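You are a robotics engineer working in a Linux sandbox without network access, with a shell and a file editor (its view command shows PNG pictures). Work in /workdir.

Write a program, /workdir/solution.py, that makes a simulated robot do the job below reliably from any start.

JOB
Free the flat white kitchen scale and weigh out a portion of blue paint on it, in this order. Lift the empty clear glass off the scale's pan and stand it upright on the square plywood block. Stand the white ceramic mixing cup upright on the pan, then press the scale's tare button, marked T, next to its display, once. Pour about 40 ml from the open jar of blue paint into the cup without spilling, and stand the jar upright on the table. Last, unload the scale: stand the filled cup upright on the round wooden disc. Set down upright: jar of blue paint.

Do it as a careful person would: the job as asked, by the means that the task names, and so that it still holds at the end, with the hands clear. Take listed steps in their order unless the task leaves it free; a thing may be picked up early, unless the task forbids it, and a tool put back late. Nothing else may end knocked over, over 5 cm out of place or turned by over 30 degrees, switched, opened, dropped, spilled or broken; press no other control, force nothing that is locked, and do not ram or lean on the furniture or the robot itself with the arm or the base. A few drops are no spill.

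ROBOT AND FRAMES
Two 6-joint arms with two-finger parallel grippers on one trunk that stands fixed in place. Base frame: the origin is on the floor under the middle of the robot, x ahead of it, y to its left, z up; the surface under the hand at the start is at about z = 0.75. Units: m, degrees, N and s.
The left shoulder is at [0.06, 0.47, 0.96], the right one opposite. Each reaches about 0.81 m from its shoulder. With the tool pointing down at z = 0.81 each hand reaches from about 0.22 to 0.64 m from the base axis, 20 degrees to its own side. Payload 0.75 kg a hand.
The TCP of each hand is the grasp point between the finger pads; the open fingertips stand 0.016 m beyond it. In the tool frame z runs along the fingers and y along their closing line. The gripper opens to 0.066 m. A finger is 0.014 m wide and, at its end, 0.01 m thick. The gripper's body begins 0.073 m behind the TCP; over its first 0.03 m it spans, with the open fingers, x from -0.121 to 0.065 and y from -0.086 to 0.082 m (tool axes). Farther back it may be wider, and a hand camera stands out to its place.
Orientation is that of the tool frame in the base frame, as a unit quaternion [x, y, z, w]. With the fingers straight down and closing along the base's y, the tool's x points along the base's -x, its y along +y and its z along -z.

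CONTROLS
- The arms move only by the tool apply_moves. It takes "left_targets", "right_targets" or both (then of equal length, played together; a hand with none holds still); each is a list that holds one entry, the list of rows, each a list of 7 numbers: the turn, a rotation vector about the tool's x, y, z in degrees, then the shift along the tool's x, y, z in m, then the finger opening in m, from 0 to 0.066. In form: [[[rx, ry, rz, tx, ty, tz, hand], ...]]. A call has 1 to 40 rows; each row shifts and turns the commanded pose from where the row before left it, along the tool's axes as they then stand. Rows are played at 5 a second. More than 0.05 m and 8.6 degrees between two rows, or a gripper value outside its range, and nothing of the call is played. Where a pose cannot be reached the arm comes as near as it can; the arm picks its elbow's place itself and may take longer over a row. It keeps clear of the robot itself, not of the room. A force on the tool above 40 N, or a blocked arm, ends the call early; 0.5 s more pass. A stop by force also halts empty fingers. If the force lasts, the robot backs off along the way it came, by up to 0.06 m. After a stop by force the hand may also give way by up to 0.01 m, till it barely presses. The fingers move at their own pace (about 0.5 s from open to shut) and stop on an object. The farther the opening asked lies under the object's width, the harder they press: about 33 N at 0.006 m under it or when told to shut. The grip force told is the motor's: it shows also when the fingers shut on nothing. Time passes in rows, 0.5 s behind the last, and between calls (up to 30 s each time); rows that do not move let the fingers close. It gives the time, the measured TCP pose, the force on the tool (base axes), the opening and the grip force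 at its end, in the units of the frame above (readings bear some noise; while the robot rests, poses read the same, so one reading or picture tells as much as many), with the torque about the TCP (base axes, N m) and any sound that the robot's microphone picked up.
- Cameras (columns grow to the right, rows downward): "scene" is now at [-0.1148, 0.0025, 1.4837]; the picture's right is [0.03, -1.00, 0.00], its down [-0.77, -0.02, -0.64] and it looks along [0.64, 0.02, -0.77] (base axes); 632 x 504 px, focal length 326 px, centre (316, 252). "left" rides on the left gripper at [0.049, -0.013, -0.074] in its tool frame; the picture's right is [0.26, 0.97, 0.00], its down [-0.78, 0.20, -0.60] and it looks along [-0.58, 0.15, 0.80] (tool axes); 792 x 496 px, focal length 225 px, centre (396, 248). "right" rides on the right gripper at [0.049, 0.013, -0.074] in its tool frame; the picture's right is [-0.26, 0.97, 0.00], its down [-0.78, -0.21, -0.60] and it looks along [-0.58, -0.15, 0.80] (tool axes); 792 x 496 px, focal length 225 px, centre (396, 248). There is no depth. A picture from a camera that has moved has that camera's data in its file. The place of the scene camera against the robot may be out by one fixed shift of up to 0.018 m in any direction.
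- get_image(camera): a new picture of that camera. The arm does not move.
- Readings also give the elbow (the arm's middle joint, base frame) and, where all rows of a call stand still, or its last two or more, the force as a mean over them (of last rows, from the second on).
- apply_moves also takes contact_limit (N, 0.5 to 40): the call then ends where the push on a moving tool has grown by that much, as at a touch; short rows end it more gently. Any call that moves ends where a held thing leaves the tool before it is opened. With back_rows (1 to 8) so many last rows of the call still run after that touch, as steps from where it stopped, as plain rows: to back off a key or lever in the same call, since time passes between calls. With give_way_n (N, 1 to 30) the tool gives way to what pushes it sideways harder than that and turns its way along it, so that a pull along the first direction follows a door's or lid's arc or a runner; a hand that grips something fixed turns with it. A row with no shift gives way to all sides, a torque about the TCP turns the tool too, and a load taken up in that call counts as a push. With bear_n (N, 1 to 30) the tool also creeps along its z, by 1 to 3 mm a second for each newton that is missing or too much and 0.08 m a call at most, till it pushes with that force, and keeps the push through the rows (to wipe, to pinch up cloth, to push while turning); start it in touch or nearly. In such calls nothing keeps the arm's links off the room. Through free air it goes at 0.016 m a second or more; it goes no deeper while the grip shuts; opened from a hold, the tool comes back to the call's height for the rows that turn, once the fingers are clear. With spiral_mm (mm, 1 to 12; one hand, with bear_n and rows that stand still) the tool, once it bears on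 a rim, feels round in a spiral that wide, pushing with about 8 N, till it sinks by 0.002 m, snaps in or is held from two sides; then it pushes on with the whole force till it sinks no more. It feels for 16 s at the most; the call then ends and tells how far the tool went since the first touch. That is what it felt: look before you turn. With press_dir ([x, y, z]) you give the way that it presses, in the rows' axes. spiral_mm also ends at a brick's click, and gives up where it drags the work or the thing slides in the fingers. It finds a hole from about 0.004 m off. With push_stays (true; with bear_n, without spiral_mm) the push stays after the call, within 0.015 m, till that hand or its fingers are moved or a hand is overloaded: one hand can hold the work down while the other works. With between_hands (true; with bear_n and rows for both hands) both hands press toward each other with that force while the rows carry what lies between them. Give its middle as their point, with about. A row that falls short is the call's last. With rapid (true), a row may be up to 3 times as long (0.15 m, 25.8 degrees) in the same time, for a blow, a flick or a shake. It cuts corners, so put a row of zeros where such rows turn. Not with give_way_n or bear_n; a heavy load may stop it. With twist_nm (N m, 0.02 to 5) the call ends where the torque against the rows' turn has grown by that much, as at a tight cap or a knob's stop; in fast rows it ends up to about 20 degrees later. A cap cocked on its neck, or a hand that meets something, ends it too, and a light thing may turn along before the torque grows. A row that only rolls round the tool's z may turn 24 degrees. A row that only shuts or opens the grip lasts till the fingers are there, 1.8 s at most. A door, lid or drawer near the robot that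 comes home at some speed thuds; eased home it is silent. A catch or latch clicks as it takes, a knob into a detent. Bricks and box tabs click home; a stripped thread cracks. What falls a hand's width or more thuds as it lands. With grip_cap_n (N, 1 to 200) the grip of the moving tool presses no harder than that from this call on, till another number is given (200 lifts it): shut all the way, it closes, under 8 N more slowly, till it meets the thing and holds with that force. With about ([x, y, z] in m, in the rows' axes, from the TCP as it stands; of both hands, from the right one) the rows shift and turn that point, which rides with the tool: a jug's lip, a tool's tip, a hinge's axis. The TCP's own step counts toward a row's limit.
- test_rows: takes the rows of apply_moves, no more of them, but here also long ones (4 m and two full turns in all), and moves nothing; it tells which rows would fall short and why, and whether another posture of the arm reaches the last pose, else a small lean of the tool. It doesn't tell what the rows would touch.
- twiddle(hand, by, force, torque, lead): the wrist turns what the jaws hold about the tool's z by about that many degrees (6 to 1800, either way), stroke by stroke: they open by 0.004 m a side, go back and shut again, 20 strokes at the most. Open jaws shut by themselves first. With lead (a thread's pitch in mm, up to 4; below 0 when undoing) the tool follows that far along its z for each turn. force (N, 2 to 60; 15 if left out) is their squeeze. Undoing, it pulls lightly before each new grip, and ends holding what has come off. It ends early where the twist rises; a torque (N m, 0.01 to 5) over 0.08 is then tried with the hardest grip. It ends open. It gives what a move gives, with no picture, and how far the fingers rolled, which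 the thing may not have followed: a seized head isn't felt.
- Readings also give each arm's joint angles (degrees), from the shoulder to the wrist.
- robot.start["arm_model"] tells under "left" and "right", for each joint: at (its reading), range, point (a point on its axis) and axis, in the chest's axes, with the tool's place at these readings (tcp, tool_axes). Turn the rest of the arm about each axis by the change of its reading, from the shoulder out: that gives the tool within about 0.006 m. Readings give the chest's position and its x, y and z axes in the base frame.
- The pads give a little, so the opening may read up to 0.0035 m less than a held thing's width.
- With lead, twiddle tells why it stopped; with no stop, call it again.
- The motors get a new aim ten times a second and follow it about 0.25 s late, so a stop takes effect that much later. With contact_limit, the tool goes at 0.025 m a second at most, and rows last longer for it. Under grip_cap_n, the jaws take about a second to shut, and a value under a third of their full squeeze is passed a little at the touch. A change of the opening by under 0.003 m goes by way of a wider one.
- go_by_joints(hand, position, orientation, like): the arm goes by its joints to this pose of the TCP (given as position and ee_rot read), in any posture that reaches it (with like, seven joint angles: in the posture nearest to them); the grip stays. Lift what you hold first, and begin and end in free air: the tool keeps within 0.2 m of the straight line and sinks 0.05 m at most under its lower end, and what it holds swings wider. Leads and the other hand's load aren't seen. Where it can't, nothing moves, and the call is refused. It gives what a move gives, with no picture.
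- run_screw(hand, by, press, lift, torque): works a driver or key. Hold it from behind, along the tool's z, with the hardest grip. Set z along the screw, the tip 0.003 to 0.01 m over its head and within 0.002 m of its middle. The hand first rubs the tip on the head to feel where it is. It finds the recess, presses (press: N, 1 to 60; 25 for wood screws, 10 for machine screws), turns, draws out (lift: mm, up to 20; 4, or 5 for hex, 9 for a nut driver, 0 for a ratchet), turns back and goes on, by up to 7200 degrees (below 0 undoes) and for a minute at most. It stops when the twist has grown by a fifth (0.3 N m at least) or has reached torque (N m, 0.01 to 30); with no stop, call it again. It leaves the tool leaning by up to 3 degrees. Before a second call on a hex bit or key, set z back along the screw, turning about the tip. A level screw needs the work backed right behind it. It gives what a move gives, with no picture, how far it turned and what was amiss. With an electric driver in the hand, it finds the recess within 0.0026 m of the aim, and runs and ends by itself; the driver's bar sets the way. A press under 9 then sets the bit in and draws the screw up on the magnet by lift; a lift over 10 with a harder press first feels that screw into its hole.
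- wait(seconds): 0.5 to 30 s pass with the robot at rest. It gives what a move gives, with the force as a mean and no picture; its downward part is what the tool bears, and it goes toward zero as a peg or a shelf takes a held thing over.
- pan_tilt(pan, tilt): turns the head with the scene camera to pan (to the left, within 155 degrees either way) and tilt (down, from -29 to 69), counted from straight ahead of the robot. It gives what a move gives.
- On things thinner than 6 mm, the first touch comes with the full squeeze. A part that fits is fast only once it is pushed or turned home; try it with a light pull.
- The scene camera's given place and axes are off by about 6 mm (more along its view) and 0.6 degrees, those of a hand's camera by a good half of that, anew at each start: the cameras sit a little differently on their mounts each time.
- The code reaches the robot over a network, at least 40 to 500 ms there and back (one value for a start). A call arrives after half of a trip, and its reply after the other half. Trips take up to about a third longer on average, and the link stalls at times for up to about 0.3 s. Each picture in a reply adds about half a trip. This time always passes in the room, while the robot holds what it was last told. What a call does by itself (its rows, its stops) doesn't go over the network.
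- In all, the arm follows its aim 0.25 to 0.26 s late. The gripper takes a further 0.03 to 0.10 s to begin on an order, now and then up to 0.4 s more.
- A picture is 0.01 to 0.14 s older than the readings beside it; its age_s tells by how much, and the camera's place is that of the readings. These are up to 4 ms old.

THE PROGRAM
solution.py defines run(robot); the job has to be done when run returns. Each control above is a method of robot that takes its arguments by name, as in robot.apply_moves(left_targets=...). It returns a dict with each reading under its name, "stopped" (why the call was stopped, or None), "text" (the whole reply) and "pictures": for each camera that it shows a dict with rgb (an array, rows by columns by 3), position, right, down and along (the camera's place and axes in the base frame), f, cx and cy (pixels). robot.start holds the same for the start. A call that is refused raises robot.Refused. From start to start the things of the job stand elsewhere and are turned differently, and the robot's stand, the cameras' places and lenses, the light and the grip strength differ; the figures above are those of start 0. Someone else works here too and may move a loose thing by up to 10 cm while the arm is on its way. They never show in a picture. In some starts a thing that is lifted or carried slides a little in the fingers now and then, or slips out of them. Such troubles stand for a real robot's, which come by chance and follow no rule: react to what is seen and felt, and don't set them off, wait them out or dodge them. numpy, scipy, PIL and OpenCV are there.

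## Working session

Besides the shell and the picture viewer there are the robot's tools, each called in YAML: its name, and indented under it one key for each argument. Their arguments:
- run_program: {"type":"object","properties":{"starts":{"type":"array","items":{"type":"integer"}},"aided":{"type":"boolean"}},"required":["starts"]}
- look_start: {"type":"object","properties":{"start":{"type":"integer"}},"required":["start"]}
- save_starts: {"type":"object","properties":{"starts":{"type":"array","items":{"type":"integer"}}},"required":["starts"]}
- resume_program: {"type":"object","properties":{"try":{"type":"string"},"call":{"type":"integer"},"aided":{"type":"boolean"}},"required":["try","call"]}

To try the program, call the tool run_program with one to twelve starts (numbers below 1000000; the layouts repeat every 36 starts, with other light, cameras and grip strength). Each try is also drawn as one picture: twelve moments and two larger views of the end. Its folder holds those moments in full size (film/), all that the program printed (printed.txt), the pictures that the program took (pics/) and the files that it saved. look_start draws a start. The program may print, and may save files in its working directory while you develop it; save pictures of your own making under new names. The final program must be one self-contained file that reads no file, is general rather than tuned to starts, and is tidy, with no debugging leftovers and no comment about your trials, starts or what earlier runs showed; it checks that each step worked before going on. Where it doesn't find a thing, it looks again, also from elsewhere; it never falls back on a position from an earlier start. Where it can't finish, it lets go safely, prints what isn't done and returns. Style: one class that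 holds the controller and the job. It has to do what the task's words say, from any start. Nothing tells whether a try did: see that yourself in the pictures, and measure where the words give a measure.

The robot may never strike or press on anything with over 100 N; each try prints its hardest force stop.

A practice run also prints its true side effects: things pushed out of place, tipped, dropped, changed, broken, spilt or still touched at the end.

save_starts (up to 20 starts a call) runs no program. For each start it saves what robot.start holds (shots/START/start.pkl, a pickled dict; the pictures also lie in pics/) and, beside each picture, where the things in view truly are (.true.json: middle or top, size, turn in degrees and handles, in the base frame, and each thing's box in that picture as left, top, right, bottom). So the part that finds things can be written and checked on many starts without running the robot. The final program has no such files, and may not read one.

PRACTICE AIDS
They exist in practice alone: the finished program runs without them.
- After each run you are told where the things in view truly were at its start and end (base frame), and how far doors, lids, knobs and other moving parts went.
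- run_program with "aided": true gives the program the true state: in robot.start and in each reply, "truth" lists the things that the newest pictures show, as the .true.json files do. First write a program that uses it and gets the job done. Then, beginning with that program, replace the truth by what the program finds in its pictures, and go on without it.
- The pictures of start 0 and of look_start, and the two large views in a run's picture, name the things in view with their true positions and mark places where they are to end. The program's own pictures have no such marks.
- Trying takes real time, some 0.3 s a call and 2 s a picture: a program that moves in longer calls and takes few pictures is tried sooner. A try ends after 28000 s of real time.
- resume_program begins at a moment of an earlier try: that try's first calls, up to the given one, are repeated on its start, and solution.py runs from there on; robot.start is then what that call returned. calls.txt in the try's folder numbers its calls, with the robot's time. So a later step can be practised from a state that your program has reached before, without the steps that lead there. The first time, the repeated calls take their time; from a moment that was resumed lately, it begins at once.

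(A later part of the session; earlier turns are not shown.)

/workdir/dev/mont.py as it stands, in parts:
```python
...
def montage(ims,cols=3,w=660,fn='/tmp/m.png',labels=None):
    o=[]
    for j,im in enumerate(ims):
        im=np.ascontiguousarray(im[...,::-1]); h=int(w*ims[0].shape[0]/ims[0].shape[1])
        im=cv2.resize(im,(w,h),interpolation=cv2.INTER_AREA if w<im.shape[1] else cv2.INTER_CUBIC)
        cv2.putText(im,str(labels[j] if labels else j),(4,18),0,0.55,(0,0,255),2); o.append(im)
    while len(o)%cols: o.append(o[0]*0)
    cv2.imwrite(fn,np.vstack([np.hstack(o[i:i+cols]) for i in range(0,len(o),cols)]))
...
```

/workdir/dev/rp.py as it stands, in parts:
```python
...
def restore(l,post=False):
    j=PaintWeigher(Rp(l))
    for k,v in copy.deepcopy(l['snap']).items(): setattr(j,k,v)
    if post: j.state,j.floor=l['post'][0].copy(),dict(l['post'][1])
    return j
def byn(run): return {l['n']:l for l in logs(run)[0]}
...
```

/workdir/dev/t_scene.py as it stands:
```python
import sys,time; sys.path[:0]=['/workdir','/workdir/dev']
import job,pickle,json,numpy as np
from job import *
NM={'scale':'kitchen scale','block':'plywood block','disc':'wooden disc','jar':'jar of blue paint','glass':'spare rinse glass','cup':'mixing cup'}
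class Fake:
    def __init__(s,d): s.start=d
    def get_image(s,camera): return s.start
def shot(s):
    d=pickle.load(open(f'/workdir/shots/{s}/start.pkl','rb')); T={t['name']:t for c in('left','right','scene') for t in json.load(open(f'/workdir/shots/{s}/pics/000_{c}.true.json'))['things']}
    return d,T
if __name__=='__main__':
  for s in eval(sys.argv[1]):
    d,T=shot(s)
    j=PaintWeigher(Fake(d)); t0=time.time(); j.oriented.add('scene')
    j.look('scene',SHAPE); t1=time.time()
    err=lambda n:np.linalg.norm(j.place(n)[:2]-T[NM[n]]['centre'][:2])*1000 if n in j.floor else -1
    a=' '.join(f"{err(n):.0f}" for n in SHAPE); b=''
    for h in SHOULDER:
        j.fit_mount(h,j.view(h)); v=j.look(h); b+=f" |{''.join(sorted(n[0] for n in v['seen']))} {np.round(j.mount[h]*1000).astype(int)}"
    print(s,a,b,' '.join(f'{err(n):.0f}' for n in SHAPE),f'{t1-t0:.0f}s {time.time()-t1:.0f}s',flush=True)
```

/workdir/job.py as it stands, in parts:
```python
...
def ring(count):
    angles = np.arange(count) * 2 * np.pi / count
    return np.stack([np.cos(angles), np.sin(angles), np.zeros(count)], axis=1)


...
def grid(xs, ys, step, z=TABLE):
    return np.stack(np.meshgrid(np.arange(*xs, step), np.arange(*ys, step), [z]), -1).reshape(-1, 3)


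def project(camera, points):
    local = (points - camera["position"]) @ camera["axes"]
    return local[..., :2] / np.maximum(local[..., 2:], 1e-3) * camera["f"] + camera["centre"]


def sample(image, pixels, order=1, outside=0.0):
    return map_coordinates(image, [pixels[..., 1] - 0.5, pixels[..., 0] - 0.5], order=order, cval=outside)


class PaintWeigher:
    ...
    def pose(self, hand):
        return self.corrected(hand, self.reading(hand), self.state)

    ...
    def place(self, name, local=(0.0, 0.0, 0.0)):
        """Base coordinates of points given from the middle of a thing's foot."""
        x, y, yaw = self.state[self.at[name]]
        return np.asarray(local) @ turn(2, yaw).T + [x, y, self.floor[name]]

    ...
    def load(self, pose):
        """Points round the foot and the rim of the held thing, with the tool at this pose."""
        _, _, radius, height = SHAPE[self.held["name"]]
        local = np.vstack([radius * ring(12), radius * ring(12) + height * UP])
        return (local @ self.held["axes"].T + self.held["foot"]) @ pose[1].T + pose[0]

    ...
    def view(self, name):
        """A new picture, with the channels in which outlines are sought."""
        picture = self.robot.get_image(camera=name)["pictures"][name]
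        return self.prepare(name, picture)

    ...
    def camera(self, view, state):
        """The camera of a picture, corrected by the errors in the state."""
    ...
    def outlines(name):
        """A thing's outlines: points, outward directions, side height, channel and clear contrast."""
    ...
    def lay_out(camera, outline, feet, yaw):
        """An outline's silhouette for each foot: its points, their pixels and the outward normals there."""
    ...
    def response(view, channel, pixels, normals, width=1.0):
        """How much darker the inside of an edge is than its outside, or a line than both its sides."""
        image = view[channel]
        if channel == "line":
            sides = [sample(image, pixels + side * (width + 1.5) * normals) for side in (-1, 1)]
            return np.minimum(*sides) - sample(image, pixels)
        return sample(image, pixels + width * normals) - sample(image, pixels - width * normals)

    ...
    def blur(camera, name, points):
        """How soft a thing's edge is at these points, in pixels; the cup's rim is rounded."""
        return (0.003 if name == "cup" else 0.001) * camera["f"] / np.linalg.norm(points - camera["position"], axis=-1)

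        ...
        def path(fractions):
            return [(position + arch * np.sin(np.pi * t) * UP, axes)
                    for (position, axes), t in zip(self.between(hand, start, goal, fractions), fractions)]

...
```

```bash
cd /workdir; sed -n 760,1072p job.py
```

```text
        return lip - lip_from_tcp, attitude(heading, lean - tilt)

    def pouring_stances(self):
        """For each grip of the left hand, the cost and heading of its best way to pour into the cup."""
        return {("left", lean, 1): min(
            (self.strain("left", [self.pouring(heading, lean, tilt) for tilt in TILTS])
             + 0.004 * abs(heading) + 0.012 * (45 - lean), heading) for heading in range(-20, 31, 10))
            for lean in LEANS if lean >= 20}

    def display_posts(self, avoided):
        """Poses from which the right hand sees the display from different sides, clear of some points, the best first."""
        corners, posts = self.place("scale", DISPLAY + rectangle(*DISPLAY_HALF, 2)[0]), {}
        lens = self.lens["right"]
        for heading, lean, azimuth, slant, distance in product(
                range(-15, 91, 15), (0, 12, 24, 36), (-130, -110, -90, -70), (25, 35, 45), (0.20, 0.24, 0.29)):
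            axes = attitude(heading, lean)
            eye = corners.mean(axis=0) + distance * turn(2, azimuth) @ turn(1, slant) @ UP
            pose = eye - axes @ lens["position"], axes
            pixels = project(lens, (corners - pose[0]) @ axes)
            if (np.abs(pixels - [396, 98]) < [300, 68]).all() and pose[0][2] > 0.875 and self.leeway("right", pose) > 5:
                points = self.gripper(pose, OPEN)
                if cdist(points, avoided).min() > 0.04 and self.clearance(points) > 0.035:
                    cost = distance / np.sqrt(np.cos(np.radians(slant))) - 1e-4 * self.leeway("right", pose)
                    if cost < posts.get((azimuth, slant), (np.inf,))[0]:
                        posts[azimuth, slant] = cost, pose
        return [pose for _, pose in sorted(posts.values(), key=lambda post: post[0])]

    # ---- Skills ----

    def visit(self, hand, point, wanted=()):
        """Looks at a point on the table with a hand's camera; returns the names of the things seen."""
        poses = [self.lookout(hand, attitude(self.bearing(hand, point) * share, lean), point, 0.30)
                 for share in (0.5, 1.0) for lean in (0, 15, 30, 45)]
        self.travel(hand, next((pose for pose in poses if self.leeway(hand, pose) > 8), poses[-1]))
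        return self.look(hand, wanted, anywhere=True)["seen"]

    def find(self, *names):
        """Makes sure where things are: with the head, then with the hands from several places."""
        self.clear_away()
        missing = set(names) - self.look("scene", names, anywhere=True)["seen"]
        if missing and self.held:
            self.set_aside()
            return self.find(*names)
        points = [self.place(name) for name in missing if name in self.floor]
        points += [self.seat("scale")] if "scale" in self.floor else []
        for point in points + [np.array([x, y, TABLE]) for y in (0.33, -0.12) for x in (0.24, 0.37, 0.50, 0.62)]:
            if missing:
                missing -= self.visit("left" if point[1] > 0 else "right", point, missing)
        if missing:
            raise RuntimeError(f"can't find the {' or the '.join(sorted(missing))}")

    def confirm(self, hand, name, exactly=True):
        """Looks for a thing with a hand's camera, then from elsewhere. True if it is seen to have stayed put.

        The head's view is not exact enough to grasp or press by, but will do for setting down.
        """
        before = self.place(name)
        for eye in (hand, "scene"):
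            if name in self.look(eye, [name])["seen"]:
                return np.linalg.norm(self.place(name) - before) < 0.02 and (eye == hand or not exactly)
        self.rise(hand)
        self.find(name)
        return False

    def rise(self, hand):
        """Draws a hand back till it is above all things."""
        pose = self.pose(hand)
        if pose[0][2] < 0.89:
            self.move(hand, self.backed(pose, 0.92 - pose[0][2]))

    def pick(self, name, grip, heading):
        """Takes a thing up, unless it turns out to have been moved."""
        hand, lean, side = grip

        def target():
            return self.grasp(name, self.place(name), heading, lean, side)

        self.opening[hand] = GRIP[name]["opening"]
        self.travel(hand, self.hover(hand, name, self.place(name), target()[1]))
        if not self.confirm(hand, name):
            return
        self.settle(hand, self.backed(target(), 0.055), (0.005, 0.007))
        if not self.confirm(hand, name):
            return self.rise(hand)
        foot, pose = self.place(name), target()
        self.settle(hand, self.backed(pose, 0.044), (0.002, 0.006))
        self.move(hand, self.backed(pose, 0.02))
        self.settle(hand, pose, (0.003, 0.003))
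        self.set_fingers(hand, 0.0)
        self.held = dict(name=name, hand=hand, grip=grip, foot=(foot - pose[0]) @ pose[1], axes=pose[1].T,
                         origin=foot, hover=self.hover(hand, name, foot, pose[1]))
        del self.floor[name]
        if not self.holds():
            raise RuntimeError(f"the fingers missed the {name}")
        self.move(hand, (pose[0] + 0.045 * UP, pose[1]), 0.3)
        self.move(hand, self.held["hover"], 0.4)

    def put(self, foot, heading, support=None):
        """Sets the held thing down on a support or a spot of the table, unless the support has been moved."""
        name, (hand, lean, side) = self.held["name"], self.held["grip"]
        self.travel(hand, self.hover(hand, name, foot, self.grasp(name, foot, heading, lean, side)[1]))
        if support:
            if not self.confirm(hand, support, exactly=False):
                return
            foot = self.seat(support)
        pose = self.grasp(name, foot, heading, lean, side)
        self.feel_down(hand, pose, 2.0, 0.008)
        pose = self.pose(hand)
        self.release()
        self.move(hand, self.backed(pose, 0.045), 0.3)
        self.move(hand, self.hover(hand, name, foot, pose[1]))
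        self.confirm(hand, name)

    def release(self):
        """Opens the fingers and notes the held thing under them."""
        held, self.held = self.held, None
        position, axes = self.pose(held["hand"])
        self.enter(held["name"], [*(position + axes @ held["foot"])[:2], 0.0])
        self.set_fingers(held["hand"], GRIP[held["name"]]["opening"])

    def stands_on(self, name, support):
        room = {"scale": 0.03, "block": 0.022, "disc": 0.018}[support]
        return name in self.floor and np.linalg.norm(self.place(name) - self.seat(support)) < room

    def carry(self, name, goal, support=None, wanted=None):
        """Takes the next step toward a goal; True once the thing is held as wanted."""
        grip, take, spot, drop = self.plan(name, goal, wanted)
        if self.held and wanted and spot is goal:
            return True
        self.troubles[name, grip] += 1
        if self.held:
            self.put(spot, drop, support if spot is goal else None)
        else:
            self.pick(name, grip, take)
        self.troubles[name, grip] -= 1
        return False

    def set_aside(self):
        """Stands the held thing on the table, where it came from if that is free."""
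        name, grip, origin = self.held["name"], self.held["grip"], self.held["origin"]
        spots = self.vacant(name, grid((0.25, 0.58), (-0.25, 0.42), 0.03))
        spots = sorted(spots, key=lambda spot: np.linalg.norm(spot - origin))
        if min(self.margin(other, origin) for other in self.floor) > SHAPE[name][2] + 0.03:
            spots.insert(0, origin)
        for spot in spots:
            cost, heading = self.stances(name, spot)[grip]
            if cost < 2.5:
                return self.put(spot, heading)
        raise RuntimeError(f"there is no free place for the {name}")

    def weight(self, hand, posts, least=0, most=199):
        """Reads the display; where glare or the like hides it, the hand goes on to other posts."""
        for post in [None, None, *posts[1:8], *posts[:1]]:
            if post:
                self.travel(hand, post, alone=False)
            grams = self.read_display(self.look(hand))
            if grams is not None and least <= grams <= most:
                return grams
            self.oriented.discard(hand)
        raise RuntimeError("the scale's display can't be read")

    def recover(self):
        """After a trouble: lets go of what is no longer held, gets clear and looks at the table anew."""
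        if self.held and not self.holds():
            self.release()
        for hand in SHOULDER:
            self.rise(hand)
        self.find(*self.floor)

    # ---- The job ----

    def survey(self):
        """Calibrates the cameras and finds the things."""
        if not self.lens:
            for hand in SHOULDER:
                self.fit_mount(hand, self.view(hand))
        self.reply = self.robot.pan_tilt(pan=8, tilt=52)
        self.oriented.add("scene")
        self.find(*SHAPE)
        self.visit("right", (self.place("jar") + self.place("scale", DISPLAY)) / 2)
        self.visit("left", self.place("scale"))

    def transfer(self, name, support):
        for _ in range(10):
            if self.stands_on(name, support):
                return
            self.carry(name, self.seat(support), support)
        raise RuntimeError(f"the {name} does not get onto the {support}")

    def tare(self):
        """Presses the button with the shut fingertips, and again only if the scale hasn't taken it."""
        self.transfer("cup", "scale")
        hand, options = "left", []
        button = self.place("scale", BUTTON)
        for lean, offset in product(range(0, 41, 8), range(-45, 46, 15)):
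            axes = attitude(self.bearing(hand, button) + offset, lean)
            poses = [(button + 0.016 * UP, axes), self.lookout(hand, axes, self.place("scale", DISPLAY), 0.18)]
            gap = self.clearance(self.gripper(poses[0], 0.0), ignore=["scale"])
            options.append((self.strain(hand, poses, gap) + 0.01 * lean + 0.004 * abs(offset), poses[1]))
        posts = [post for cost, post in sorted(options, key=lambda option: option[0]) if cost < np.inf][::4]
        if not posts:
            raise RuntimeError("the tare button is out of reach")
        post, self.opening[hand] = posts[0], OPEN
        self.travel(hand, post)
        if not self.confirm(hand, "scale"):
            raise RuntimeError("the scale has been moved")
        if not self.pressed or self.weight(hand, posts) > 1:
            tips = np.array([[0.009, 0.0, 0.016], [-0.0014, 0.0, 0.016]]) @ post[1].T
            tip = tips[tips[:, 2].argmin()] * 0.8 + tips.mean(axis=0) * 0.2
            self.settle(hand, (button - tip + 0.05 * UP, post[1]), (0.005, 0.007))
            if not self.confirm(hand, "scale"):
                raise RuntimeError("the scale has been moved")
            self.set_fingers(hand, 0.0)
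            self.pressed = True
            pose = self.place("scale", BUTTON) - tip, post[1]
            self.feel_down(hand, pose, 4.5, 0.010)
            self.move(hand, (pose[0] + 0.04 * UP, pose[1]))
            self.opening[hand] = OPEN
            self.move(hand, post)
            if self.weight(hand, posts) > 1:
                raise RuntimeError("the scale does not show zero")

    def pour(self):
        """Tips the jar a little at a time while the right hand's camera reads the display."""
        if self.poured >= PORTION_G - 5:
            return
        if not self.stands_on("cup", "scale"):
            if self.held and self.held["name"] == "jar":
                self.set_aside()
            self.transfer("cup", "scale")
        stances = self.pouring_stances()
        if not any(self.carry("jar", self.place("cup"), wanted=stances) for _ in range(8)):
            raise RuntimeError("the jar does not get into the left hand")
        (hand, lean, _), heading = self.held["grip"], stances[self.held["grip"]][1]
        self.travel(hand, self.hover(hand, "jar", self.place("cup", 0.04 * UP), attitude(heading, lean)))
        if not self.confirm(hand, "cup", exactly=False):
            raise RuntimeError("the cup has been moved")
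        upright = self.pouring(heading, lean, 0)
        self.move(hand, (upright[0] + 0.015 * UP, upright[1]))
        sweep = np.vstack([self.body(hand, self.pouring(heading, lean, tilt)) for tilt in TILTS])
        posts, self.opening["right"], tilt = self.display_posts(sweep), OPEN, 0.0
        if not posts:
            raise RuntimeError("the display can't be watched")
        self.travel("right", posts[0], alone=False)
        self.poured = self.weight("right", posts, self.poured - 3, self.poured + 25)
        try:
            while self.poured < PORTION_G - 4.5:
                tilt += 20.0 if tilt < 30 else np.clip((PORTION_G - self.poured - 3) / 8, 0.7, 3.0)
                if tilt > 95:
                    raise RuntimeError("the jar is empty")
                self.move(hand, self.pouring(heading, lean, tilt), 0.6)
                if tilt > 30:
                    self.poured = self.weight("right", posts, self.poured - 1, self.poured + 25)
        finally:
            for back in np.linspace(tilt, 0, 4)[1:]:
                position, axes = self.pouring(heading, lean, back)
                self.move(hand, (position + 0.015 * UP, axes), 0.8)
        self.poured = self.weight("right", posts, self.poured - 1, self.poured + 25)
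        if self.poured < PORTION_G - 5:
            raise RuntimeError("the portion is short")

    def stand_jar(self):
        if self.held:
            self.park("right")
            self.look("scene")
            self.set_aside()
        self.find("jar")

    def check(self):
        """With the hands clear, makes sure that the vessels stand where they are to end."""
        self.find("glass", "cup", "jar", "block", "disc")
        self.transfer("glass", "block")
        self.transfer("cup", "disc")
        self.clear_away()

    def attempt(self, words, step):
        for again in range(4):
            try:
                if again:
                    self.recover()
                step()
                return True
            except (RuntimeError, self.robot.Refused) as trouble:
                print(f"Trouble ({words}): {trouble}")
        return False

    def give_up(self):
        """Leaves nothing in the hands and takes them clear."""
        self.recover()
        if self.held:
            self.set_aside()
        self.clear_away()

    def run(self):
        steps = [("find the things", self.survey),
                 ("stand the glass on the block", lambda: self.transfer("glass", "block")),
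                 ("stand the cup on the pan", lambda: self.transfer("cup", "scale")),
                 ("tare the scale", self.tare),
                 ("pour the paint", self.pour),
                 ("stand the jar on the table", self.stand_jar),
                 ("stand the cup on the disc", lambda: self.transfer("cup", "disc")),
                 ("check the result", self.check)]
        while steps and self.attempt(*steps[0]):
            steps.pop(0)
        if steps:
            self.attempt("let go", self.give_up)
            print("Not done: " + "; ".join(words for words, _ in steps))
        else:
            print(f"Done, with {self.poured} g of paint in the cup.")


def run(robot):
    PaintWeigher(robot).run()
```

```bash
cd /workdir; cat dev/wrap.py dev/rp.py dev/mix.py dev/summ.py dev/lg.sh dev/edlib.py dev/heldpics.py
```

```text
import sys,time,pickle,copy,traceback; sys.path[:0]=['/workdir','/workdir/dev']
import numpy as np, job
from job import *
np.set_printoptions(precision=1,suppress=True,linewidth=220)
NM={'kitchen scale':'scale','plywood block':'block','wooden disc':'disc','jar of blue paint':'jar','spare rinse glass':'glass','mixing cup':'cup'}
KEEP=('state','covariance','floor','held','mount','lens','oriented','command','opening','parked','pressed','poured','reply')
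class Rob:
    def __init__(s,r,j): s.r=r; s.j=j; s.start=r.start; s.Refused=r.Refused; s.n=0
    def __getattr__(s,name):
        f=getattr(s.r,name)
        def g(**k):
            r=f(**k); s.n+=1; s.j.called(name,k,r); return r
        return g
class Dbg(PaintWeigher):
    def __init__(s,robot):
        s.f=open('mylog.txt','w'); s.T={}; s.looks=[]; s.calls=[]; s.depth=0; s.t0=time.time(); s.t=0
        super().__init__(Rob(robot,s)); s.truth(robot.start)
    def say(s,*a): print(f'{s.robot.n:3d} {s.t:5.0f}',' '*s.depth,*a,file=s.f,flush=True)
    def truth(s,r):
        for t in r.get('truth',[]):
            n=NM.get(t['name'])
            if n:
                c=np.array(t['centre']); o=s.T.get(n)
                if o is not None and (np.abs(c-o[0]).max()>0.0015 or abs(t['tilt']-o[1])>1) and not(s.held and s.held['name']==n): s.say('   TRUE',n,'moved',(c-o[0])*1000,'tilt',t['tilt'])
                s.T[n]=(c,t['tilt'],t['yaw'])
            if 'button' in t['name'] and t['now']>0.0003: s.say('   TRUE button',t['now'])
    def called(s,name,k,r):
        s.t=r.get('time_s',s.t); s.truth(r)
        if name=='apply_moves':
            h='left' if 'left_targets' in k else 'right'; p=np.array(r[h+'_position']); R=Rotation.from_quat(r[h+'_ee_rot']).as_matrix(); c=s.command[h]; x=''
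            if s.held and s.held['name'] in s.T and s.held['hand']==h:
                tp,tR=s.corrected(h,(p,R),s.state); n=s.held['name']; x=f"{n} off {(s.T[n][0]-tp-tR@(s.held['foot']+s.held['axes']@UP*SHAPE[n][3]/2))*1000} tilt {s.T[n][1]}"
            s.say('  mv',h[0],len(k[h+'_targets'][0]),p*1000,'lag',(p-c[0])*1000,'F',np.array(r[h+'_ft_force']),'w',round(r[h+'_width']*1000,1),x,r['stopped'] or '',r.get('sound','') or '')
            s.calls.append((s.robot.n,h,c,{a:b for a,b in r.items() if a not in('pictures','truth')}))
    def look(s,eye,wanted=(),anywhere=False):
        snap=copy.deepcopy({k:getattr(s,k) for k in KEEP if k!='reply'}); snap['reply']={k:v for k,v in s.reply.items() if k not in('pictures','arm_model')}
        old={n:s.place(n) for n in s.floor}; v=super().look(eye,wanted,anywhere)
        s.looks.append(dict(n=s.robot.n,eye=eye,wanted=set(wanted),anywhere=anywhere,snap=snap,pic=s.pic,T=dict(s.T),post=(s.state.copy(),dict(s.floor)),seen=v['seen']))
        e=' '.join(f"{n}{(s.place(n)-old.get(n,s.place(n)))[:2]*1000}"+(f"e{(s.place(n)-s.T[n][0])[:2]*1000}" if n in s.T else '') for n in SHAPE if n in v['seen'])
        s.say('look',eye,e,'q',s.state[s.at[eye+' joints']] if eye!='scene' else ''); return v
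    def prepare(s,name,picture):
        s.pic=dict(picture,rgb=cv2.imencode('.png',picture['rgb'])[1]); return super().prepare(name,picture)
    def read_display(s,v): g=super().read_display(v); s.say('DISPLAY',g); return g
    def save(s): pickle.dump((s.looks,s.calls),open('log.pkl','wb')); print(f'sim {s.t:.0f}s real {time.time()-s.t0:.0f}s calls {s.robot.n} pics {len(s.looks)}')
def wrap(n):
    f=getattr(PaintWeigher,n)
    def g(s,*a,**k):
        s.say(n,*[x if not isinstance(x,np.ndarray) else x*1000 for x in a if isinstance(x,(str,int,float,np.ndarray)) or n=='pick']); s.depth+=1
        try: return f(s,*a,**k)
        except RuntimeError as e: s.say('RAISE',e); raise
        finally: s.depth-=1
    setattr(Dbg,n,g)
for n in 'pick put find feel_down release tare pour set_aside recover check park visit'.split(): wrap(n)
def run(robot):
    j=Dbg(robot)
    try: j.run()
    except Exception: traceback.print_exc(limit=-3); j.say(traceback.format_exc())
    finally: j.save()
import sys,pickle,glob,copy; sys.path[:0]=['/workdir','/workdir/dev']
from ov import *
class Rp:
    def __init__(s,l): s.l=l; s.start=l['snap']['reply']
    def get_image(s,camera): p=s.l['pic']; return {'pictures':{camera:dict(p,rgb=cv2.imdecode(p['rgb'],1))}}
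def logs(run): return pickle.load(open(sorted(glob.glob(f'/workdir/runs/{run}*'))[0]+'/log.pkl','rb'))
def restore(l,post=False):
    j=PaintWeigher(Rp(l))
    for k,v in copy.deepcopy(l['snap']).items(): setattr(j,k,v)
    if post: j.state,j.floor=l['post'][0].copy(),dict(l['post'][1])
    return j
def byn(run): return {l['n']:l for l in logs(run)[0]}
if __name__=='__main__':
    L=byn(sys.argv[1]); N=eval(sys.argv[2]); ims=[]; box=eval(sys.argv[5]) if len(sys.argv)>5 else None
    for n in N:
        j=restore(L[n],True); im=overlay(j,j.view(L[n]['eye']),2,box); ims.append(im if box else cv2.resize(im,(1584,992)))
    montage(ims,int(sys.argv[3]),int(sys.argv[4]),labels=[f"{n} {L[n]['eye']} {sorted(L[n]['seen'])}" for n in N])
# mix.py "[(run,n),..]" cols w [box]: overlays of logged looks from several runs
from rp import *
import os; os.path.exists("/tmp/m.png") and os.remove("/tmp/m.png")
N=eval(sys.argv[1]); ims=[]; lab=[]; C={}
for run,n in N:
    L=C.setdefault(run,None) or byn(run); C[run]=L; j=restore(L[n],True); eye=L[n]['eye']
    ims.append(overlay(j,j.view(eye),2,(120,420,90,570)) if eye=='scene' else cv2.resize(overlay(j,j.view(eye),2,None),(960,600))); lab.append(f"{run[9:]}:{n} {eye} {''.join(sorted(x[0] for x in L[n]['seen']))}")
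montage(ims,int(sys.argv[2]),int(sys.argv[3]),labels=lab)
# summ.py RUNPREFIX : per try, held-thing offsets (z range, xy max, tilt), true moves, troubles
import sys,re,glob,numpy as np
for d in sorted(glob.glob(f'/workdir/runs/{sys.argv[1]}*'),key=lambda d:int(d.split('start')[1])):
    out=[]; cur=[]
    def flush():
        if cur:
            A=np.array([c[2] for c in cur]); T=[c[3] for c in cur]; jump=np.abs(np.diff(A,axis=0)).max() if len(A)>1 else 0
            out.append(f"{cur[0][1][0]}{cur[0][0]} z{A[:,2].min():.0f}..{A[:,2].max():.0f} xy{np.hypot(A[:,0],A[:,1]).max():.0f} j{jump:.0f} t{T[0]}-{T[-1]}"); cur.clear()
    for l in open(d+'/mylog.txt'):
        m=re.search(r'^ *(\d+).* (\w+) off \[([^\]]*)\] tilt (\d+)',l)
        if m: cur.append((m[1],m[2],[float(x) for x in m[3].split()],int(m[4])))
        if ' release' in l: flush()
        m=re.search(r'^ *(\d+).*TRUE (\w+) moved \[([^\]]*)\] tilt (\d+)',l)
        if m and (max(abs(float(x)) for x in m[3].split())>5 or int(m[4])>3): out.append(f"!{m[1]}{m[2]}{[int(float(x)) for x in m[3].split()]}t{m[4]}")
        m=re.search(r'^ *(\d+) +\d+ {1,2}(RAISE.*|recover)',l)
        if m: out.append('#'+m[1]+m[2][:30])
    print(d.split('start')[1],'|'.join(out))
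#!/bin/bash
# lg.sh RUN from to : compact log
awk -v a=$2 -v b=$3 '$1>=a && $1<=b' $(ls -d /workdir/runs/$1* | head -1)/mylog.txt | grep -v " park " | sed 's/  */ /g; s/\[ /[/g' | cut -c1-${4:-150}
s=open('/workdir/job.py').read()
def sub(a,b):
    global s
    assert s.count(a)==1,(s.count(a),a); s=s.replace(a,b)
def cut(a,b,new):
    global s
    assert s.count(a)==1,(s.count(a),a)
    i=s.index(a); j=s.index(b,i); s=s[:i]+new+s[j:]
def save(): compile(s,'job','exec'); open('/workdir/job.py','w').write(s)
# collects all hand pictures taken with a load -> /workdir/dev/held.pkl
from rp import *
import os
H=[]
for d in sorted(glob.glob('/workdir/runs/01[56]_*')):
    run=os.path.basename(d); looks=pickle.load(open(d+'/log.pkl','rb'))[0]
    for l in looks:
        h=l['snap']['held']
        if h and h['hand']==l['eye']: H.append((run,l))
pickle.dump(H,open('/tmp/held.pkl','wb')); print(len(H))
```

```bash
cd /workdir/dev; cat ov.py mont.py; cat > cuperr.py <<'E'
# errors of a thing after hand looks, with distances
from rp import *
import os
name=sys.argv[2]
for d in sorted(glob.glob(f'/workdir/runs/{sys.argv[1]}*')):
    run=os.path.basename(d); looks=pickle.load(open(d+'/log.pkl','rb'))[0]; out=[]
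    for l in looks:
        if l['eye']!='scene' and name in l['wanted'] and name in l['T']:
            j=restore(l,True)
            if name not in l['seen']: out.append(f"{l['n']}:miss"); continue
            e=(j.place(name)-l['T'][name][0])[:2]*1000; p=j.pose(l['eye'])[0]
            out.append(f"{l['n']}:d{np.linalg.norm(p-j.place(name))*1000:.0f}[{e[0]:.0f},{e[1]:.0f}]")
    print(run[:3],run[9:],' '.join(out))
E
OMP_NUM_THREADS=1 python cuperr.py "01[56]" cup
```

```text
from t_scene import *
from mont import montage
COL=dict(zip(SHAPE,[(255,0,0),(0,160,0),(255,0,255),(255,128,0),(0,200,200),(200,0,0)]))
def overlay(j,v,k=2,box=None):
    im=cv2.resize(v['rgb'].clip(0,255).astype(np.uint8),None,fx=k,fy=k,interpolation=cv2.INTER_CUBIC); c=j.camera(v,j.state)
    for n in j.floor:
        for o in j.outlines(n):
            for p in j.lay_out(c,o,j.place(n),j.state[j.at[n]][2])[1]:
                if abs(p).max()<2000: cv2.circle(im,(int(p[0]*k),int(p[1]*k)),1,COL[n],-1)
    return im if box is None else im[box[0]*k:box[1]*k,box[2]*k:box[3]*k]
if __name__=='__main__':
    S=eval(sys.argv[1]); ims=[]
    for s in S:
        d,T=shot(s); j=PaintWeigher(Fake(d)); j.oriented.add('scene'); v=j.look('scene',SHAPE); ims.append(overlay(j,v,2,(130,370,110,560)))
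        c=j.camera(v,j.state); print(s,{n:round(float(j.match(c,n,j.place(n)[None],j.state[j.at[n]][2])[0]),2) for n in j.floor},np.round(j.place('cup'),2))
    montage(ims,2,800,labels=S)
import pickle,sys,numpy as np,cv2
def pics(run):
    L=pickle.load(open(f'/workdir/runs/{run}/log.pkl','rb')); out=[]
    for i,(n,k,r) in enumerate(L):
        if n=='get_image': out.append((k['camera'],r['pictures'][k['camera']],L[i+1][1] if i+1<len(L) and L[i+1][0]=='note' else {}))
    return out
def montage(ims,cols=3,w=660,fn='/tmp/m.png',labels=None):
    o=[]
    for j,im in enumerate(ims):
        im=np.ascontiguousarray(im[...,::-1]); h=int(w*ims[0].shape[0]/ims[0].shape[1])
        im=cv2.resize(im,(w,h),interpolation=cv2.INTER_AREA if w<im.shape[1] else cv2.INTER_CUBIC)
        cv2.putText(im,str(labels[j] if labels else j),(4,18),0,0.55,(0,0,255),2); o.append(im)
    while len(o)%cols: o.append(o[0]*0)
    cv2.imwrite(fn,np.vstack([np.hstack(o[i:i+cols]) for i in range(0,len(o),cols)]))
if __name__=='__main__':
    P=pics(sys.argv[1]); idx=eval(sys.argv[2]) if len(sys.argv)>2 else range(len(P))
    idx=[i for i in idx if i<len(P)]
    montage([P[i][1]['rgb'] for i in idx],int(sys.argv[3]) if len(sys.argv)>3 else 3,int(sys.argv[4]) if len(sys.argv)>4 else 560,labels=[f"{i} {P[i][0]} {P[i][2].get('name','')}" for i in idx])
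015 1 36:d170[6,1] 38:d110[6,1] 59:d165[7,2] 87:d207[6,1] 140:d168[4,-0] 142:d113[4,-0] 163:d168[5,1]
015 10 41:d166[1,4] 43:d111[2,3] 64:d160[6,4] 94:d204[5,2] 147:d165[6,1] 149:d109[6,1] 167:d166[6,1]
015 17 37:d169[8,-1] 39:d115[8,-1] 60:d161[9,-2] 116:d207[7,-4] 171:d168[7,-3] 173:d115[7,-3] 193:d157[9,-2]
015 2 37:d167[4,0] 39:d113[4,1] 60:d159[5,1] 88:d204[4,1] 140:d164[2,2] 142:d111[2,2] 162:d167[1,5]
015 26 38:d167[1,4] 40:d113[1,3] 59:d161[4,4] 89:d202[0,4] 141:d165[0,4] 143:d111[0,3] 166:d157[-1,5]
015 3 48:d162[8,5] 51:d111[8,5] 71:d158[10,3] 100:d200[6,2] 153:d167[7,2] 155:d109[5,2] 176:d162[4,5]
015 5 37:d168[5,-0] 39:d114[39,-1] 42:d170[26,2] 44:d113[7,-2] 65:d163[5,-3] 94:d206[3,-3]
015 6 63:d173[1,2] 65:d108[2,2] 86:d167[2,2] 116:d212[-0,3] 168:d172[-1,1] 170:d112[-1,1] 189:d169[-2,3]
015 7 37:d178[12,4] 39:d114[12,3] 62:d169[12,1] 91:d212[9,1] 143:d173[9,1] 145:d111[9,1] 168:d166[8,2]
015 9 39:d173[4,10] 42:d111[4,8] 65:d167[11,9] 95:d209[9,7] 150:d170[9,7] 152:d167[8,7] 154:d111[8,7] 176:d170[5,10]
016 116 35:d162[12,-1] 37:d111[12,-1] 75:d161[10,-2] 82:d161[10,-1] 84:d112[10,-1] 132:d164[8,-1] 139:d164[9,-1] 141:d111[8,-2] 174:d167[9,-2]
016 119 50:d174[7,2] 52:d112[4,12] 73:d168[9,2] 103:d205[6,0] 155:d169[4,-2] 157:d108[4,-2] 178:d167[6,-1]
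016 120 8:d327[362,-346] 85:miss 88:miss 91:miss 94:miss 97:miss 100:miss 103:miss 106:miss 109:miss 112:miss 117:miss 120:miss 123:miss 126:miss 129:miss 132:miss 135:miss 138:miss 141:miss 144:miss 149:d173[406,-451] 151:miss 154:miss 157:miss 160:miss 163:d157[421,-465] 165:d111[414,-453] 175:d205[413,-453] 177:d147[413,-453] 180:d107[400,-464] 193:d186[400,-484]
016 121 69:d165[2,3] 71:d112[3,3] 93:d163[4,1] 124:d208[2,1] 175:d167[1,-1] 177:d109[0,-1] 196:d164[3,0]
016 122 38:d168[-4,-7] 40:d117[-48,-53] 51:d163[-27,-12] 53:d160[-18,-6] 55:d105[-3,3] 74:d162[15,0] 103:d206[-3,2] 155:d165[-4,0] 157:d107[-4,0] 181:d162[-5,2]
016 123 39:d171[3,6] 41:d112[9,13] 61:d162[17,6] 118:d204[-1,1] 171:d168[-1,3] 173:d109[-1,3] 194:d164[-0,1]
016 124 40:d168[2,4] 42:d108[-4,18] 63:d162[4,4] 92:d207[-1,2] 144:d172[-1,3] 146:d115[-1,3] 165:d162[-1,6]
016 126 44:d165[2,2] 46:d111[2,2] 67:d164[4,2] 97:d197[-0,1] 152:d165[1,1] 154:d112[0,1] 172:d164[-1,5]
016 127 37:d173[7,-4] 39:d114[7,-5] 59:d166[6,-8] 120:d202[3,-8] 170:d170[2,-8] 172:d110[2,-7] 189:d172[3,-7]
016 128 72:d171[-17,5] 74:d107[1,4] 95:d165[-14,6] 123:d211[-0,0] 177:d166[-1,0] 179:d108[-1,-0] 201:d164[1,2]
016 130 41:d165[1,2] 43:d108[-4,13] 63:d163[3,3] 93:d205[-1,0] 145:d167[1,1] 147:d111[1,0] 168:d166[1,4]
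016 5 37:d168[4,-1] 39:d112[4,-1] 59:d163[3,-1] 87:d206[2,-1] 139:d168[1,-3] 141:d112[1,-3] 161:d165[3,-2]
```

```bash
cd /workdir/dev; cat > zoom.py <<'E'
# zoom.py "[(run,n),..]" name cols w [raw]: crops round a thing
from rp import *
N=eval(sys.argv[1]); name=sys.argv[2]; ims=[]; lab=[]; C={}
for run,n in N:
    L=C.setdefault(run,None) or byn(run); C[run]=L; j=restore(L[n],True); eye=L[n]['eye']; v=j.view(eye); c=j.camera(v,j.state)
    P=project(c,j.place(name,np.vstack([SHAPE[name][2]*1.7*ring(12)+SHAPE[name][3]*UP]))); m=(P.min(0)+P.max(0))/2; r=np.ptp(P,axis=0).max()/2
    k=220/r; M=np.array([[k,0,220-k*(m[0]-.5)],[0,k,180-k*(m[1]-.5)]]); im=cv2.warpAffine(j.view(eye)['rgb'].clip(0,255).astype(np.uint8),M,(440,400),flags=cv2.INTER_CUBIC)
    for o in j.outlines(name):
        for p in j.lay_out(c,o,j.place(name),j.state[j.at[name]][2])[1]: cv2.circle(im,(int((p[0]-m[0])*k+220),int((p[1]-m[1])*k+180)),1,(255,0,0),-1)
    ims.append(im); lab.append(f"{run[9:]}:{n}")
montage(ims,int(sys.argv[3]),int(sys.argv[4]),labels=lab)
E
OMP_NUM_THREADS=1 python zoom.py "[('016_start119',52),('016_start123',41),('016_start123',61),('016_start124',42),('016_start128',72),('016_start128',95),('016_start130',43),('016_start122',74),('015_start5',39),('015_start7',39),('015_start1',142),('015_start9',154)]" cup 4 400
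```

```text
(no output)
```

View /tmp/m.png

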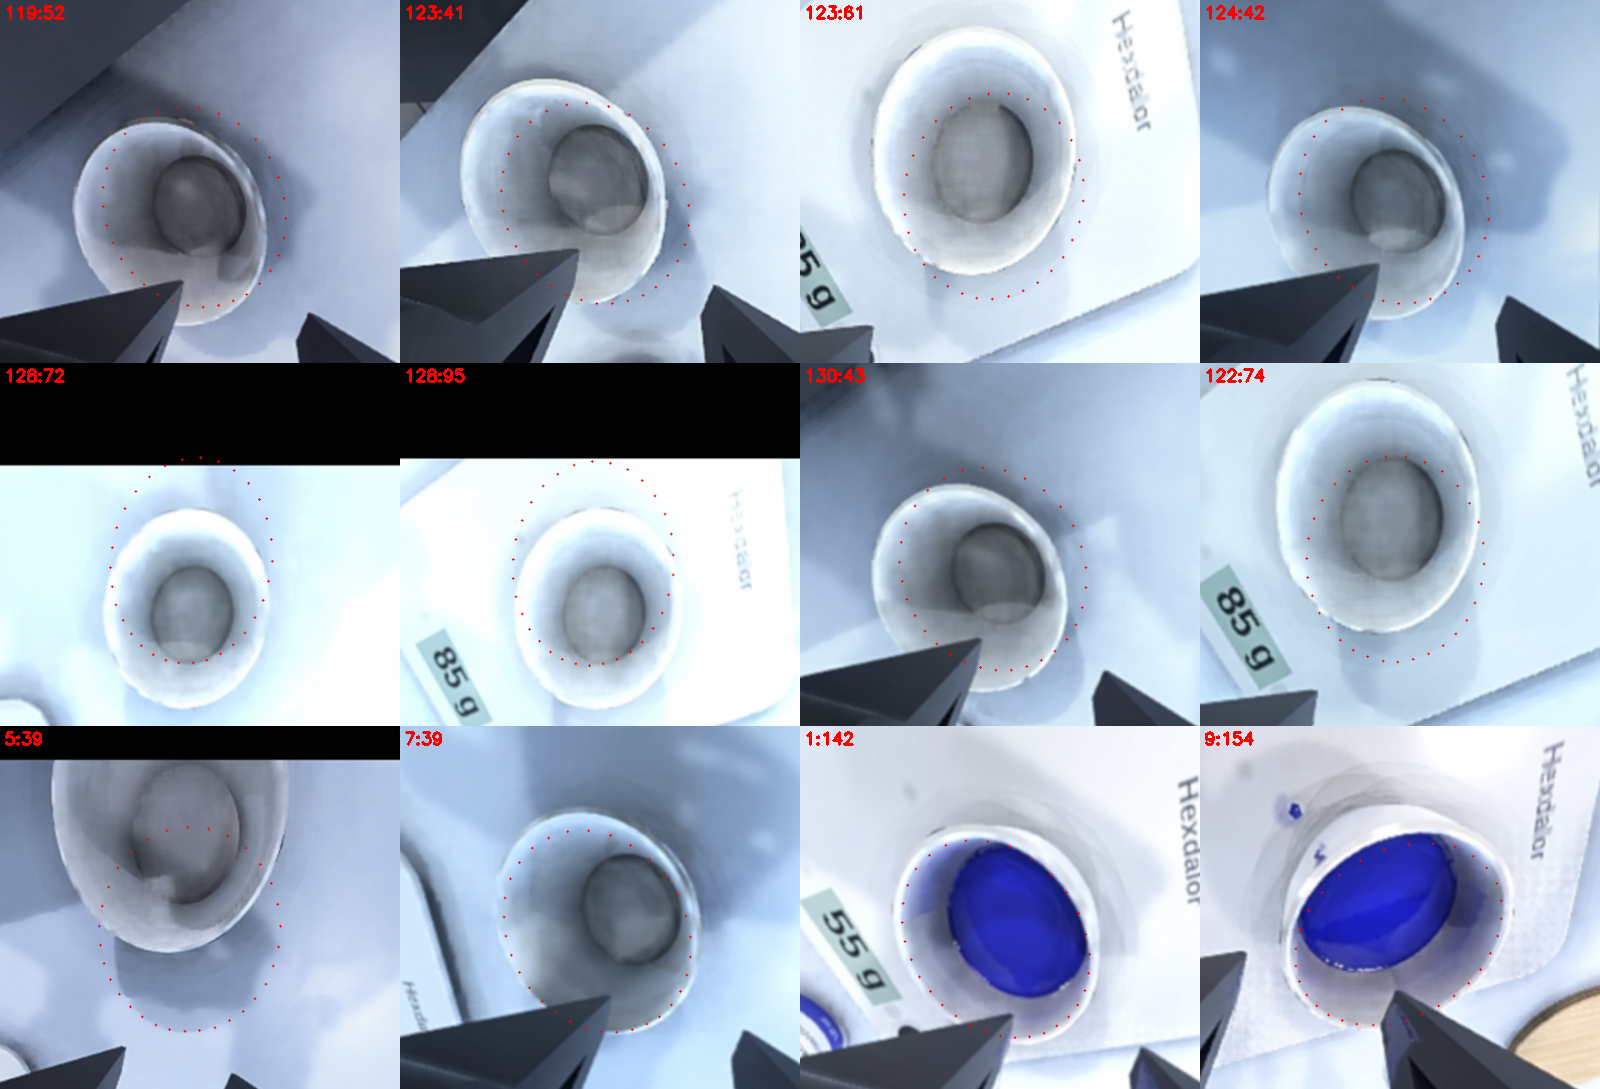

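```bash
cd /workdir/dev; cat > cupset.py <<'E'
from rp import *
import os
H=[]
for d in sorted(glob.glob('/workdir/runs/01[56]_*')):
    run=os.path.basename(d)
    if run=='016_start120': continue
    for l in pickle.load(open(d+'/log.pkl','rb'))[0]:
        if l['eye']!='scene' and 'cup' in l['wanted'] and 'cup' in l['snap']['floor']: H.append((run,l))
pickle.dump(H,open('/tmp/cups.pkl','wb')); print(len(H))
E
OMP_NUM_THREADS=1 python cupset.py; cat > cupfit.py <<'E'
from rp import *
H=pickle.load(open('/tmp/cups.pkl','rb'))
# geometry: fit outer rim then floor circle on empty cups
R=[]
for run,l in H:
    if l['snap']['poured'] or 'cup' not in l['seen']: continue
    j=restore(l,True); v=j.view(l['eye']); c=j.camera(v,j.state); p=j.place('cup')
    def sc(r,z,feet,ch,sign,contrast):
        o=(r*ring(48)+z*UP,ring(48),0.0); P,px,nr=j.lay_out(c,o,feet,0.0); sh=sample(c['hidden'],px,0,1)==0
        e=j.response(c,ch,px,nr,1.0); e=np.abs(e) if sign==0 else e*sign
        return (np.clip(e/contrast,-.5,1.2)*sh).sum(-1)/48
    feet=p+grid((-.02,.02),(-.02,.02),.0008,0.0)
    s=sc(.037,.0515,feet,'shade',-1,.06); f=feet[s.argmax()]
    if s.max()<.6: continue
    feet=f+grid((-.002,.002),(-.002,.002),.0004,0.0)
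    o=max((sc(r,.0515,feet,'shade',-1,.3).max(),r) for r in np.arange(.034,.040,.0003)); f=feet[sc(o[1],.0515,feet,'shade',-1,.3).argmax()]
    b=max((sc(r,z,f[None],'shade',1,.4)[0],r,z) for r in np.arange(.016,.028,.0004) for z in np.arange(-.004,.016,.001))
    R.append((o[1],b[1],b[2],b[0]))
R=np.array(R); print(len(R),np.median(R,0)*1000,R.std(0)*1000)
E
OMP_NUM_THREADS=1 python cupfit.py
```

```text
152
69 [ 37.          23.6          6.         548.80100489] [  0.26822951   0.57825905   4.05569294 180.84515483]
```

```bash
cd /workdir/dev; cat > cupfit2.py <<'E'
from rp import *
H=pickle.load(open('/tmp/cups.pkl','rb'))
out=[]
for run,l in H:
    j=restore(l,True)
    if 'cup' not in j.floor: continue
    v=j.view(l['eye']); c=j.camera(v,j.state); p=j.place('cup'); T=l['T']['cup'][0]
    if np.linalg.norm((p-T)[:2])>.04: continue
    def sc(r,z,feet,ch,sign,contrast,width=1.0,inside=False):
        o=(r*ring(32)+z*UP,ring(32),0.0); P,px,nr=j.lay_out(c,o,feet,0.0); sh=sample(c['hidden'],px,0,1)==0
        if inside:
            t=(feet[:,None,2]+.053-P[...,2])/(c['position'][2]-P[...,2]); X=P+t[...,None]*(c['position']-P); sh&=np.linalg.norm((X-feet[:,None])[...,:2],axis=-1)<.032
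        if width is None: width=np.maximum(1.3,j.blur(c,'cup',P))[...,None]
        e=j.response(c,ch,px,nr,width); e=np.abs(e) if sign==0 else e*sign
        return (np.clip(e/contrast,-.5,1.2)*sh).sum(-1)/np.maximum(sh.sum(-1),.7*32)/1.2
    feet=np.r_[T[:2],p[2]]+grid((-.035,.035),(-.035,.035),.0012,0.0)
    m=sc(.0335,.053,feet,'shade',1,.1,None); o=sc(.037,.0515,feet,'shade',-1,.06); oa=sc(.037,.0515,feet,'shade',0,.08); b=sc(.0236,.006,feet,'shade',1,.1,1.3,True)
    row=[]
    for s in (m,(m+o)/2,(m+oa)/2,(m+o+b)/3,(o+b)/2):
        f=feet[s.argmax()]; far=np.linalg.norm(feet-f,axis=1)>.007
        row.append([*((f-T)[:2]*1000),s.max(),s[far].max()])
    out.append((run,l['n'],l['snap']['poured']>0,np.array(row)))
pickle.dump(out,open('/tmp/cupres.pkl','wb'))
for filled in (False,True):
    O=[o for o in out if o[2]==filled]; A=np.array([o[3] for o in O]); print('filled',filled,len(A))
    for k,nm in enumerate(('m','m+o','m+|o|','m+o+b','o+b')):
        bad=[]
        for o in O:
            ref=np.median([x[3][1 if filled else 3,:2] for x in out if x[0]==o[0] and x[2]==filled],axis=0)
            if np.linalg.norm(o[3][k,:2]-ref)>7: bad.append(f"{o[0][9:]}:{o[1]}")
        print(nm,'score pct',np.percentile(A[:,k,2],[0,5,50])*100,'margin pct',np.percentile(A[:,k,2]-A[:,k,3],[0,5,25,50])*100,'bad',bad)
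E
OMP_NUM_THREADS=1 python cupfit2.py
```

```text
filled False 93
m score pct [54.57272416 66.24716459 87.40164836] margin pct [ 0.13421476  3.01992595 13.18751499 20.94028961] bad ['5:44', '116:82', '119:52', '122:38', '123:41', '124:42', '128:72', '128:95', '130:43']
m+o score pct [36.1815636  52.33148734 76.7731019 ] margin pct [17.91532609 26.72958649 41.21475215 48.25666982] bad []
m+|o| score pct [37.89700923 53.3931004  78.64672229] margin pct [ 0.99684734 13.39356963 22.49071552 27.3902253 ] bad []
m+o+b score pct [31.64713791 44.50303613 75.3141741 ] margin pct [ 9.98054703 20.35847387 32.11658389 46.88862439] bad []
o+b score pct [20.50570966 29.64321416 77.30012133] margin pct [ 1.85226141 10.05150778 25.44019049 48.02520836] bad ['2:88', '26:38']
filled True 58
m score pct [ 92.49040484  98.80136774 100.00000397] margin pct [12.80366381 16.69073378 21.55527132 23.89110529] bad []
m+o score pct [52.37543788 58.17249145 81.30730316] margin pct [17.0350223  25.14952017 36.97700094 49.3782009 ] bad []
m+|o| score pct [68.45229864 74.1459649  88.05663387] margin pct [11.6864418  15.71947134 23.51350894 25.97053225] bad []
m+o+b score pct [29.80876248 33.67526256 45.01482979] margin pct [ 4.34727984  8.69730449 13.2553864  16.57153423] bad []
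o+b score pct [18.84591633 19.46936445 30.85873594] margin pct [0.13535168 0.25104072 0.61759811 1.83928889] bad ['1:140', '1:142', '1:163', '17:171', '17:173', '17:193', '2:140', '2:142', '2:162', '26:141', '26:143', '26:166', '3:153', '3:176', '6:170', '7:143', '7:145', '7:168', '9:150', '9:152', '9:154', '9:176', '119:155', '119:157', '119:178', '121:175', '121:177', '121:196', '122:155', '122:157', '122:181', '123:171', '123:173', '123:194', '124:144', '124:146', '124:165', '126:152', '126:154', '126:172', '127:170', '127:189', '128:177', '128:179', '128:201', '130:145', '130:147', '130:168', '5:141', '5:161']
```

```bash
cd /workdir/dev; sed -e "s/^    m=sc.*/    m=sc(.0335,.053,feet,'shade',1,.1,None); V=[sc(.037,.0515,feet,ch,-1,k,w) for ch,k,w in (('shade',.06,1.3),('shade',.03,1.3),('red',.05,1.3),('red',.03,1.3))]/" -e "s/for s in (m,.*/for s in [m]+[(m+o)\/2 for o in V]:/" -e "s/('m','m+o','m+|o|','m+o+b','o+b')/'m abcd'.replace(' ','')/" -e "s/1 if filled else 3/1/" cupfit2.py > cupfit3.py; OMP_NUM_THREADS=1 python cupfit3.py
```

```text
filled False 93
m score pct [54.57272416 66.24716459 87.40164836] margin pct [ 0.13421476  3.01992595 13.18751499 20.94028961] bad ['5:44', '116:82', '119:52', '122:38', '123:41', '124:42', '128:72', '128:95', '130:43']
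a score pct [36.95972086 54.40567493 78.2413284 ] margin pct [18.94203619 30.34539696 43.63229536 50.06296995] bad []
b score pct [40.31050063 61.90694855 80.86035649] margin pct [21.15396258 35.43697193 46.74396655 52.95124575] bad []
c score pct [43.46936586 65.1868077  81.81520161] margin pct [23.8719884  37.48687658 48.33174124 53.33769749] bad []
d score pct [48.22819006 68.398138   83.9329589 ] margin pct [25.60966997 39.10704079 49.08694451 54.40287502] bad []
filled True 58
m score pct [ 92.49040484  98.80136774 100.00000397] margin pct [12.80366381 16.69073378 21.55527132 23.89110529] bad []
a score pct [53.55221855 60.10029855 81.74615478] margin pct [17.81314582 26.92230491 37.83776383 50.21849439] bad []
b score pct [56.76941351 64.97429802 84.25098658] margin pct [18.45327889 31.56806909 41.57577493 52.94880488] bad []
c score pct [59.05567778 64.15798035 83.32765351] margin pct [19.91769734 30.5821395  40.70078228 51.22418438] bad []
d score pct [60.77122192 65.63443308 85.43554942] margin pct [20.7654958  30.46737682 41.84408072 51.88244313] bad []
```

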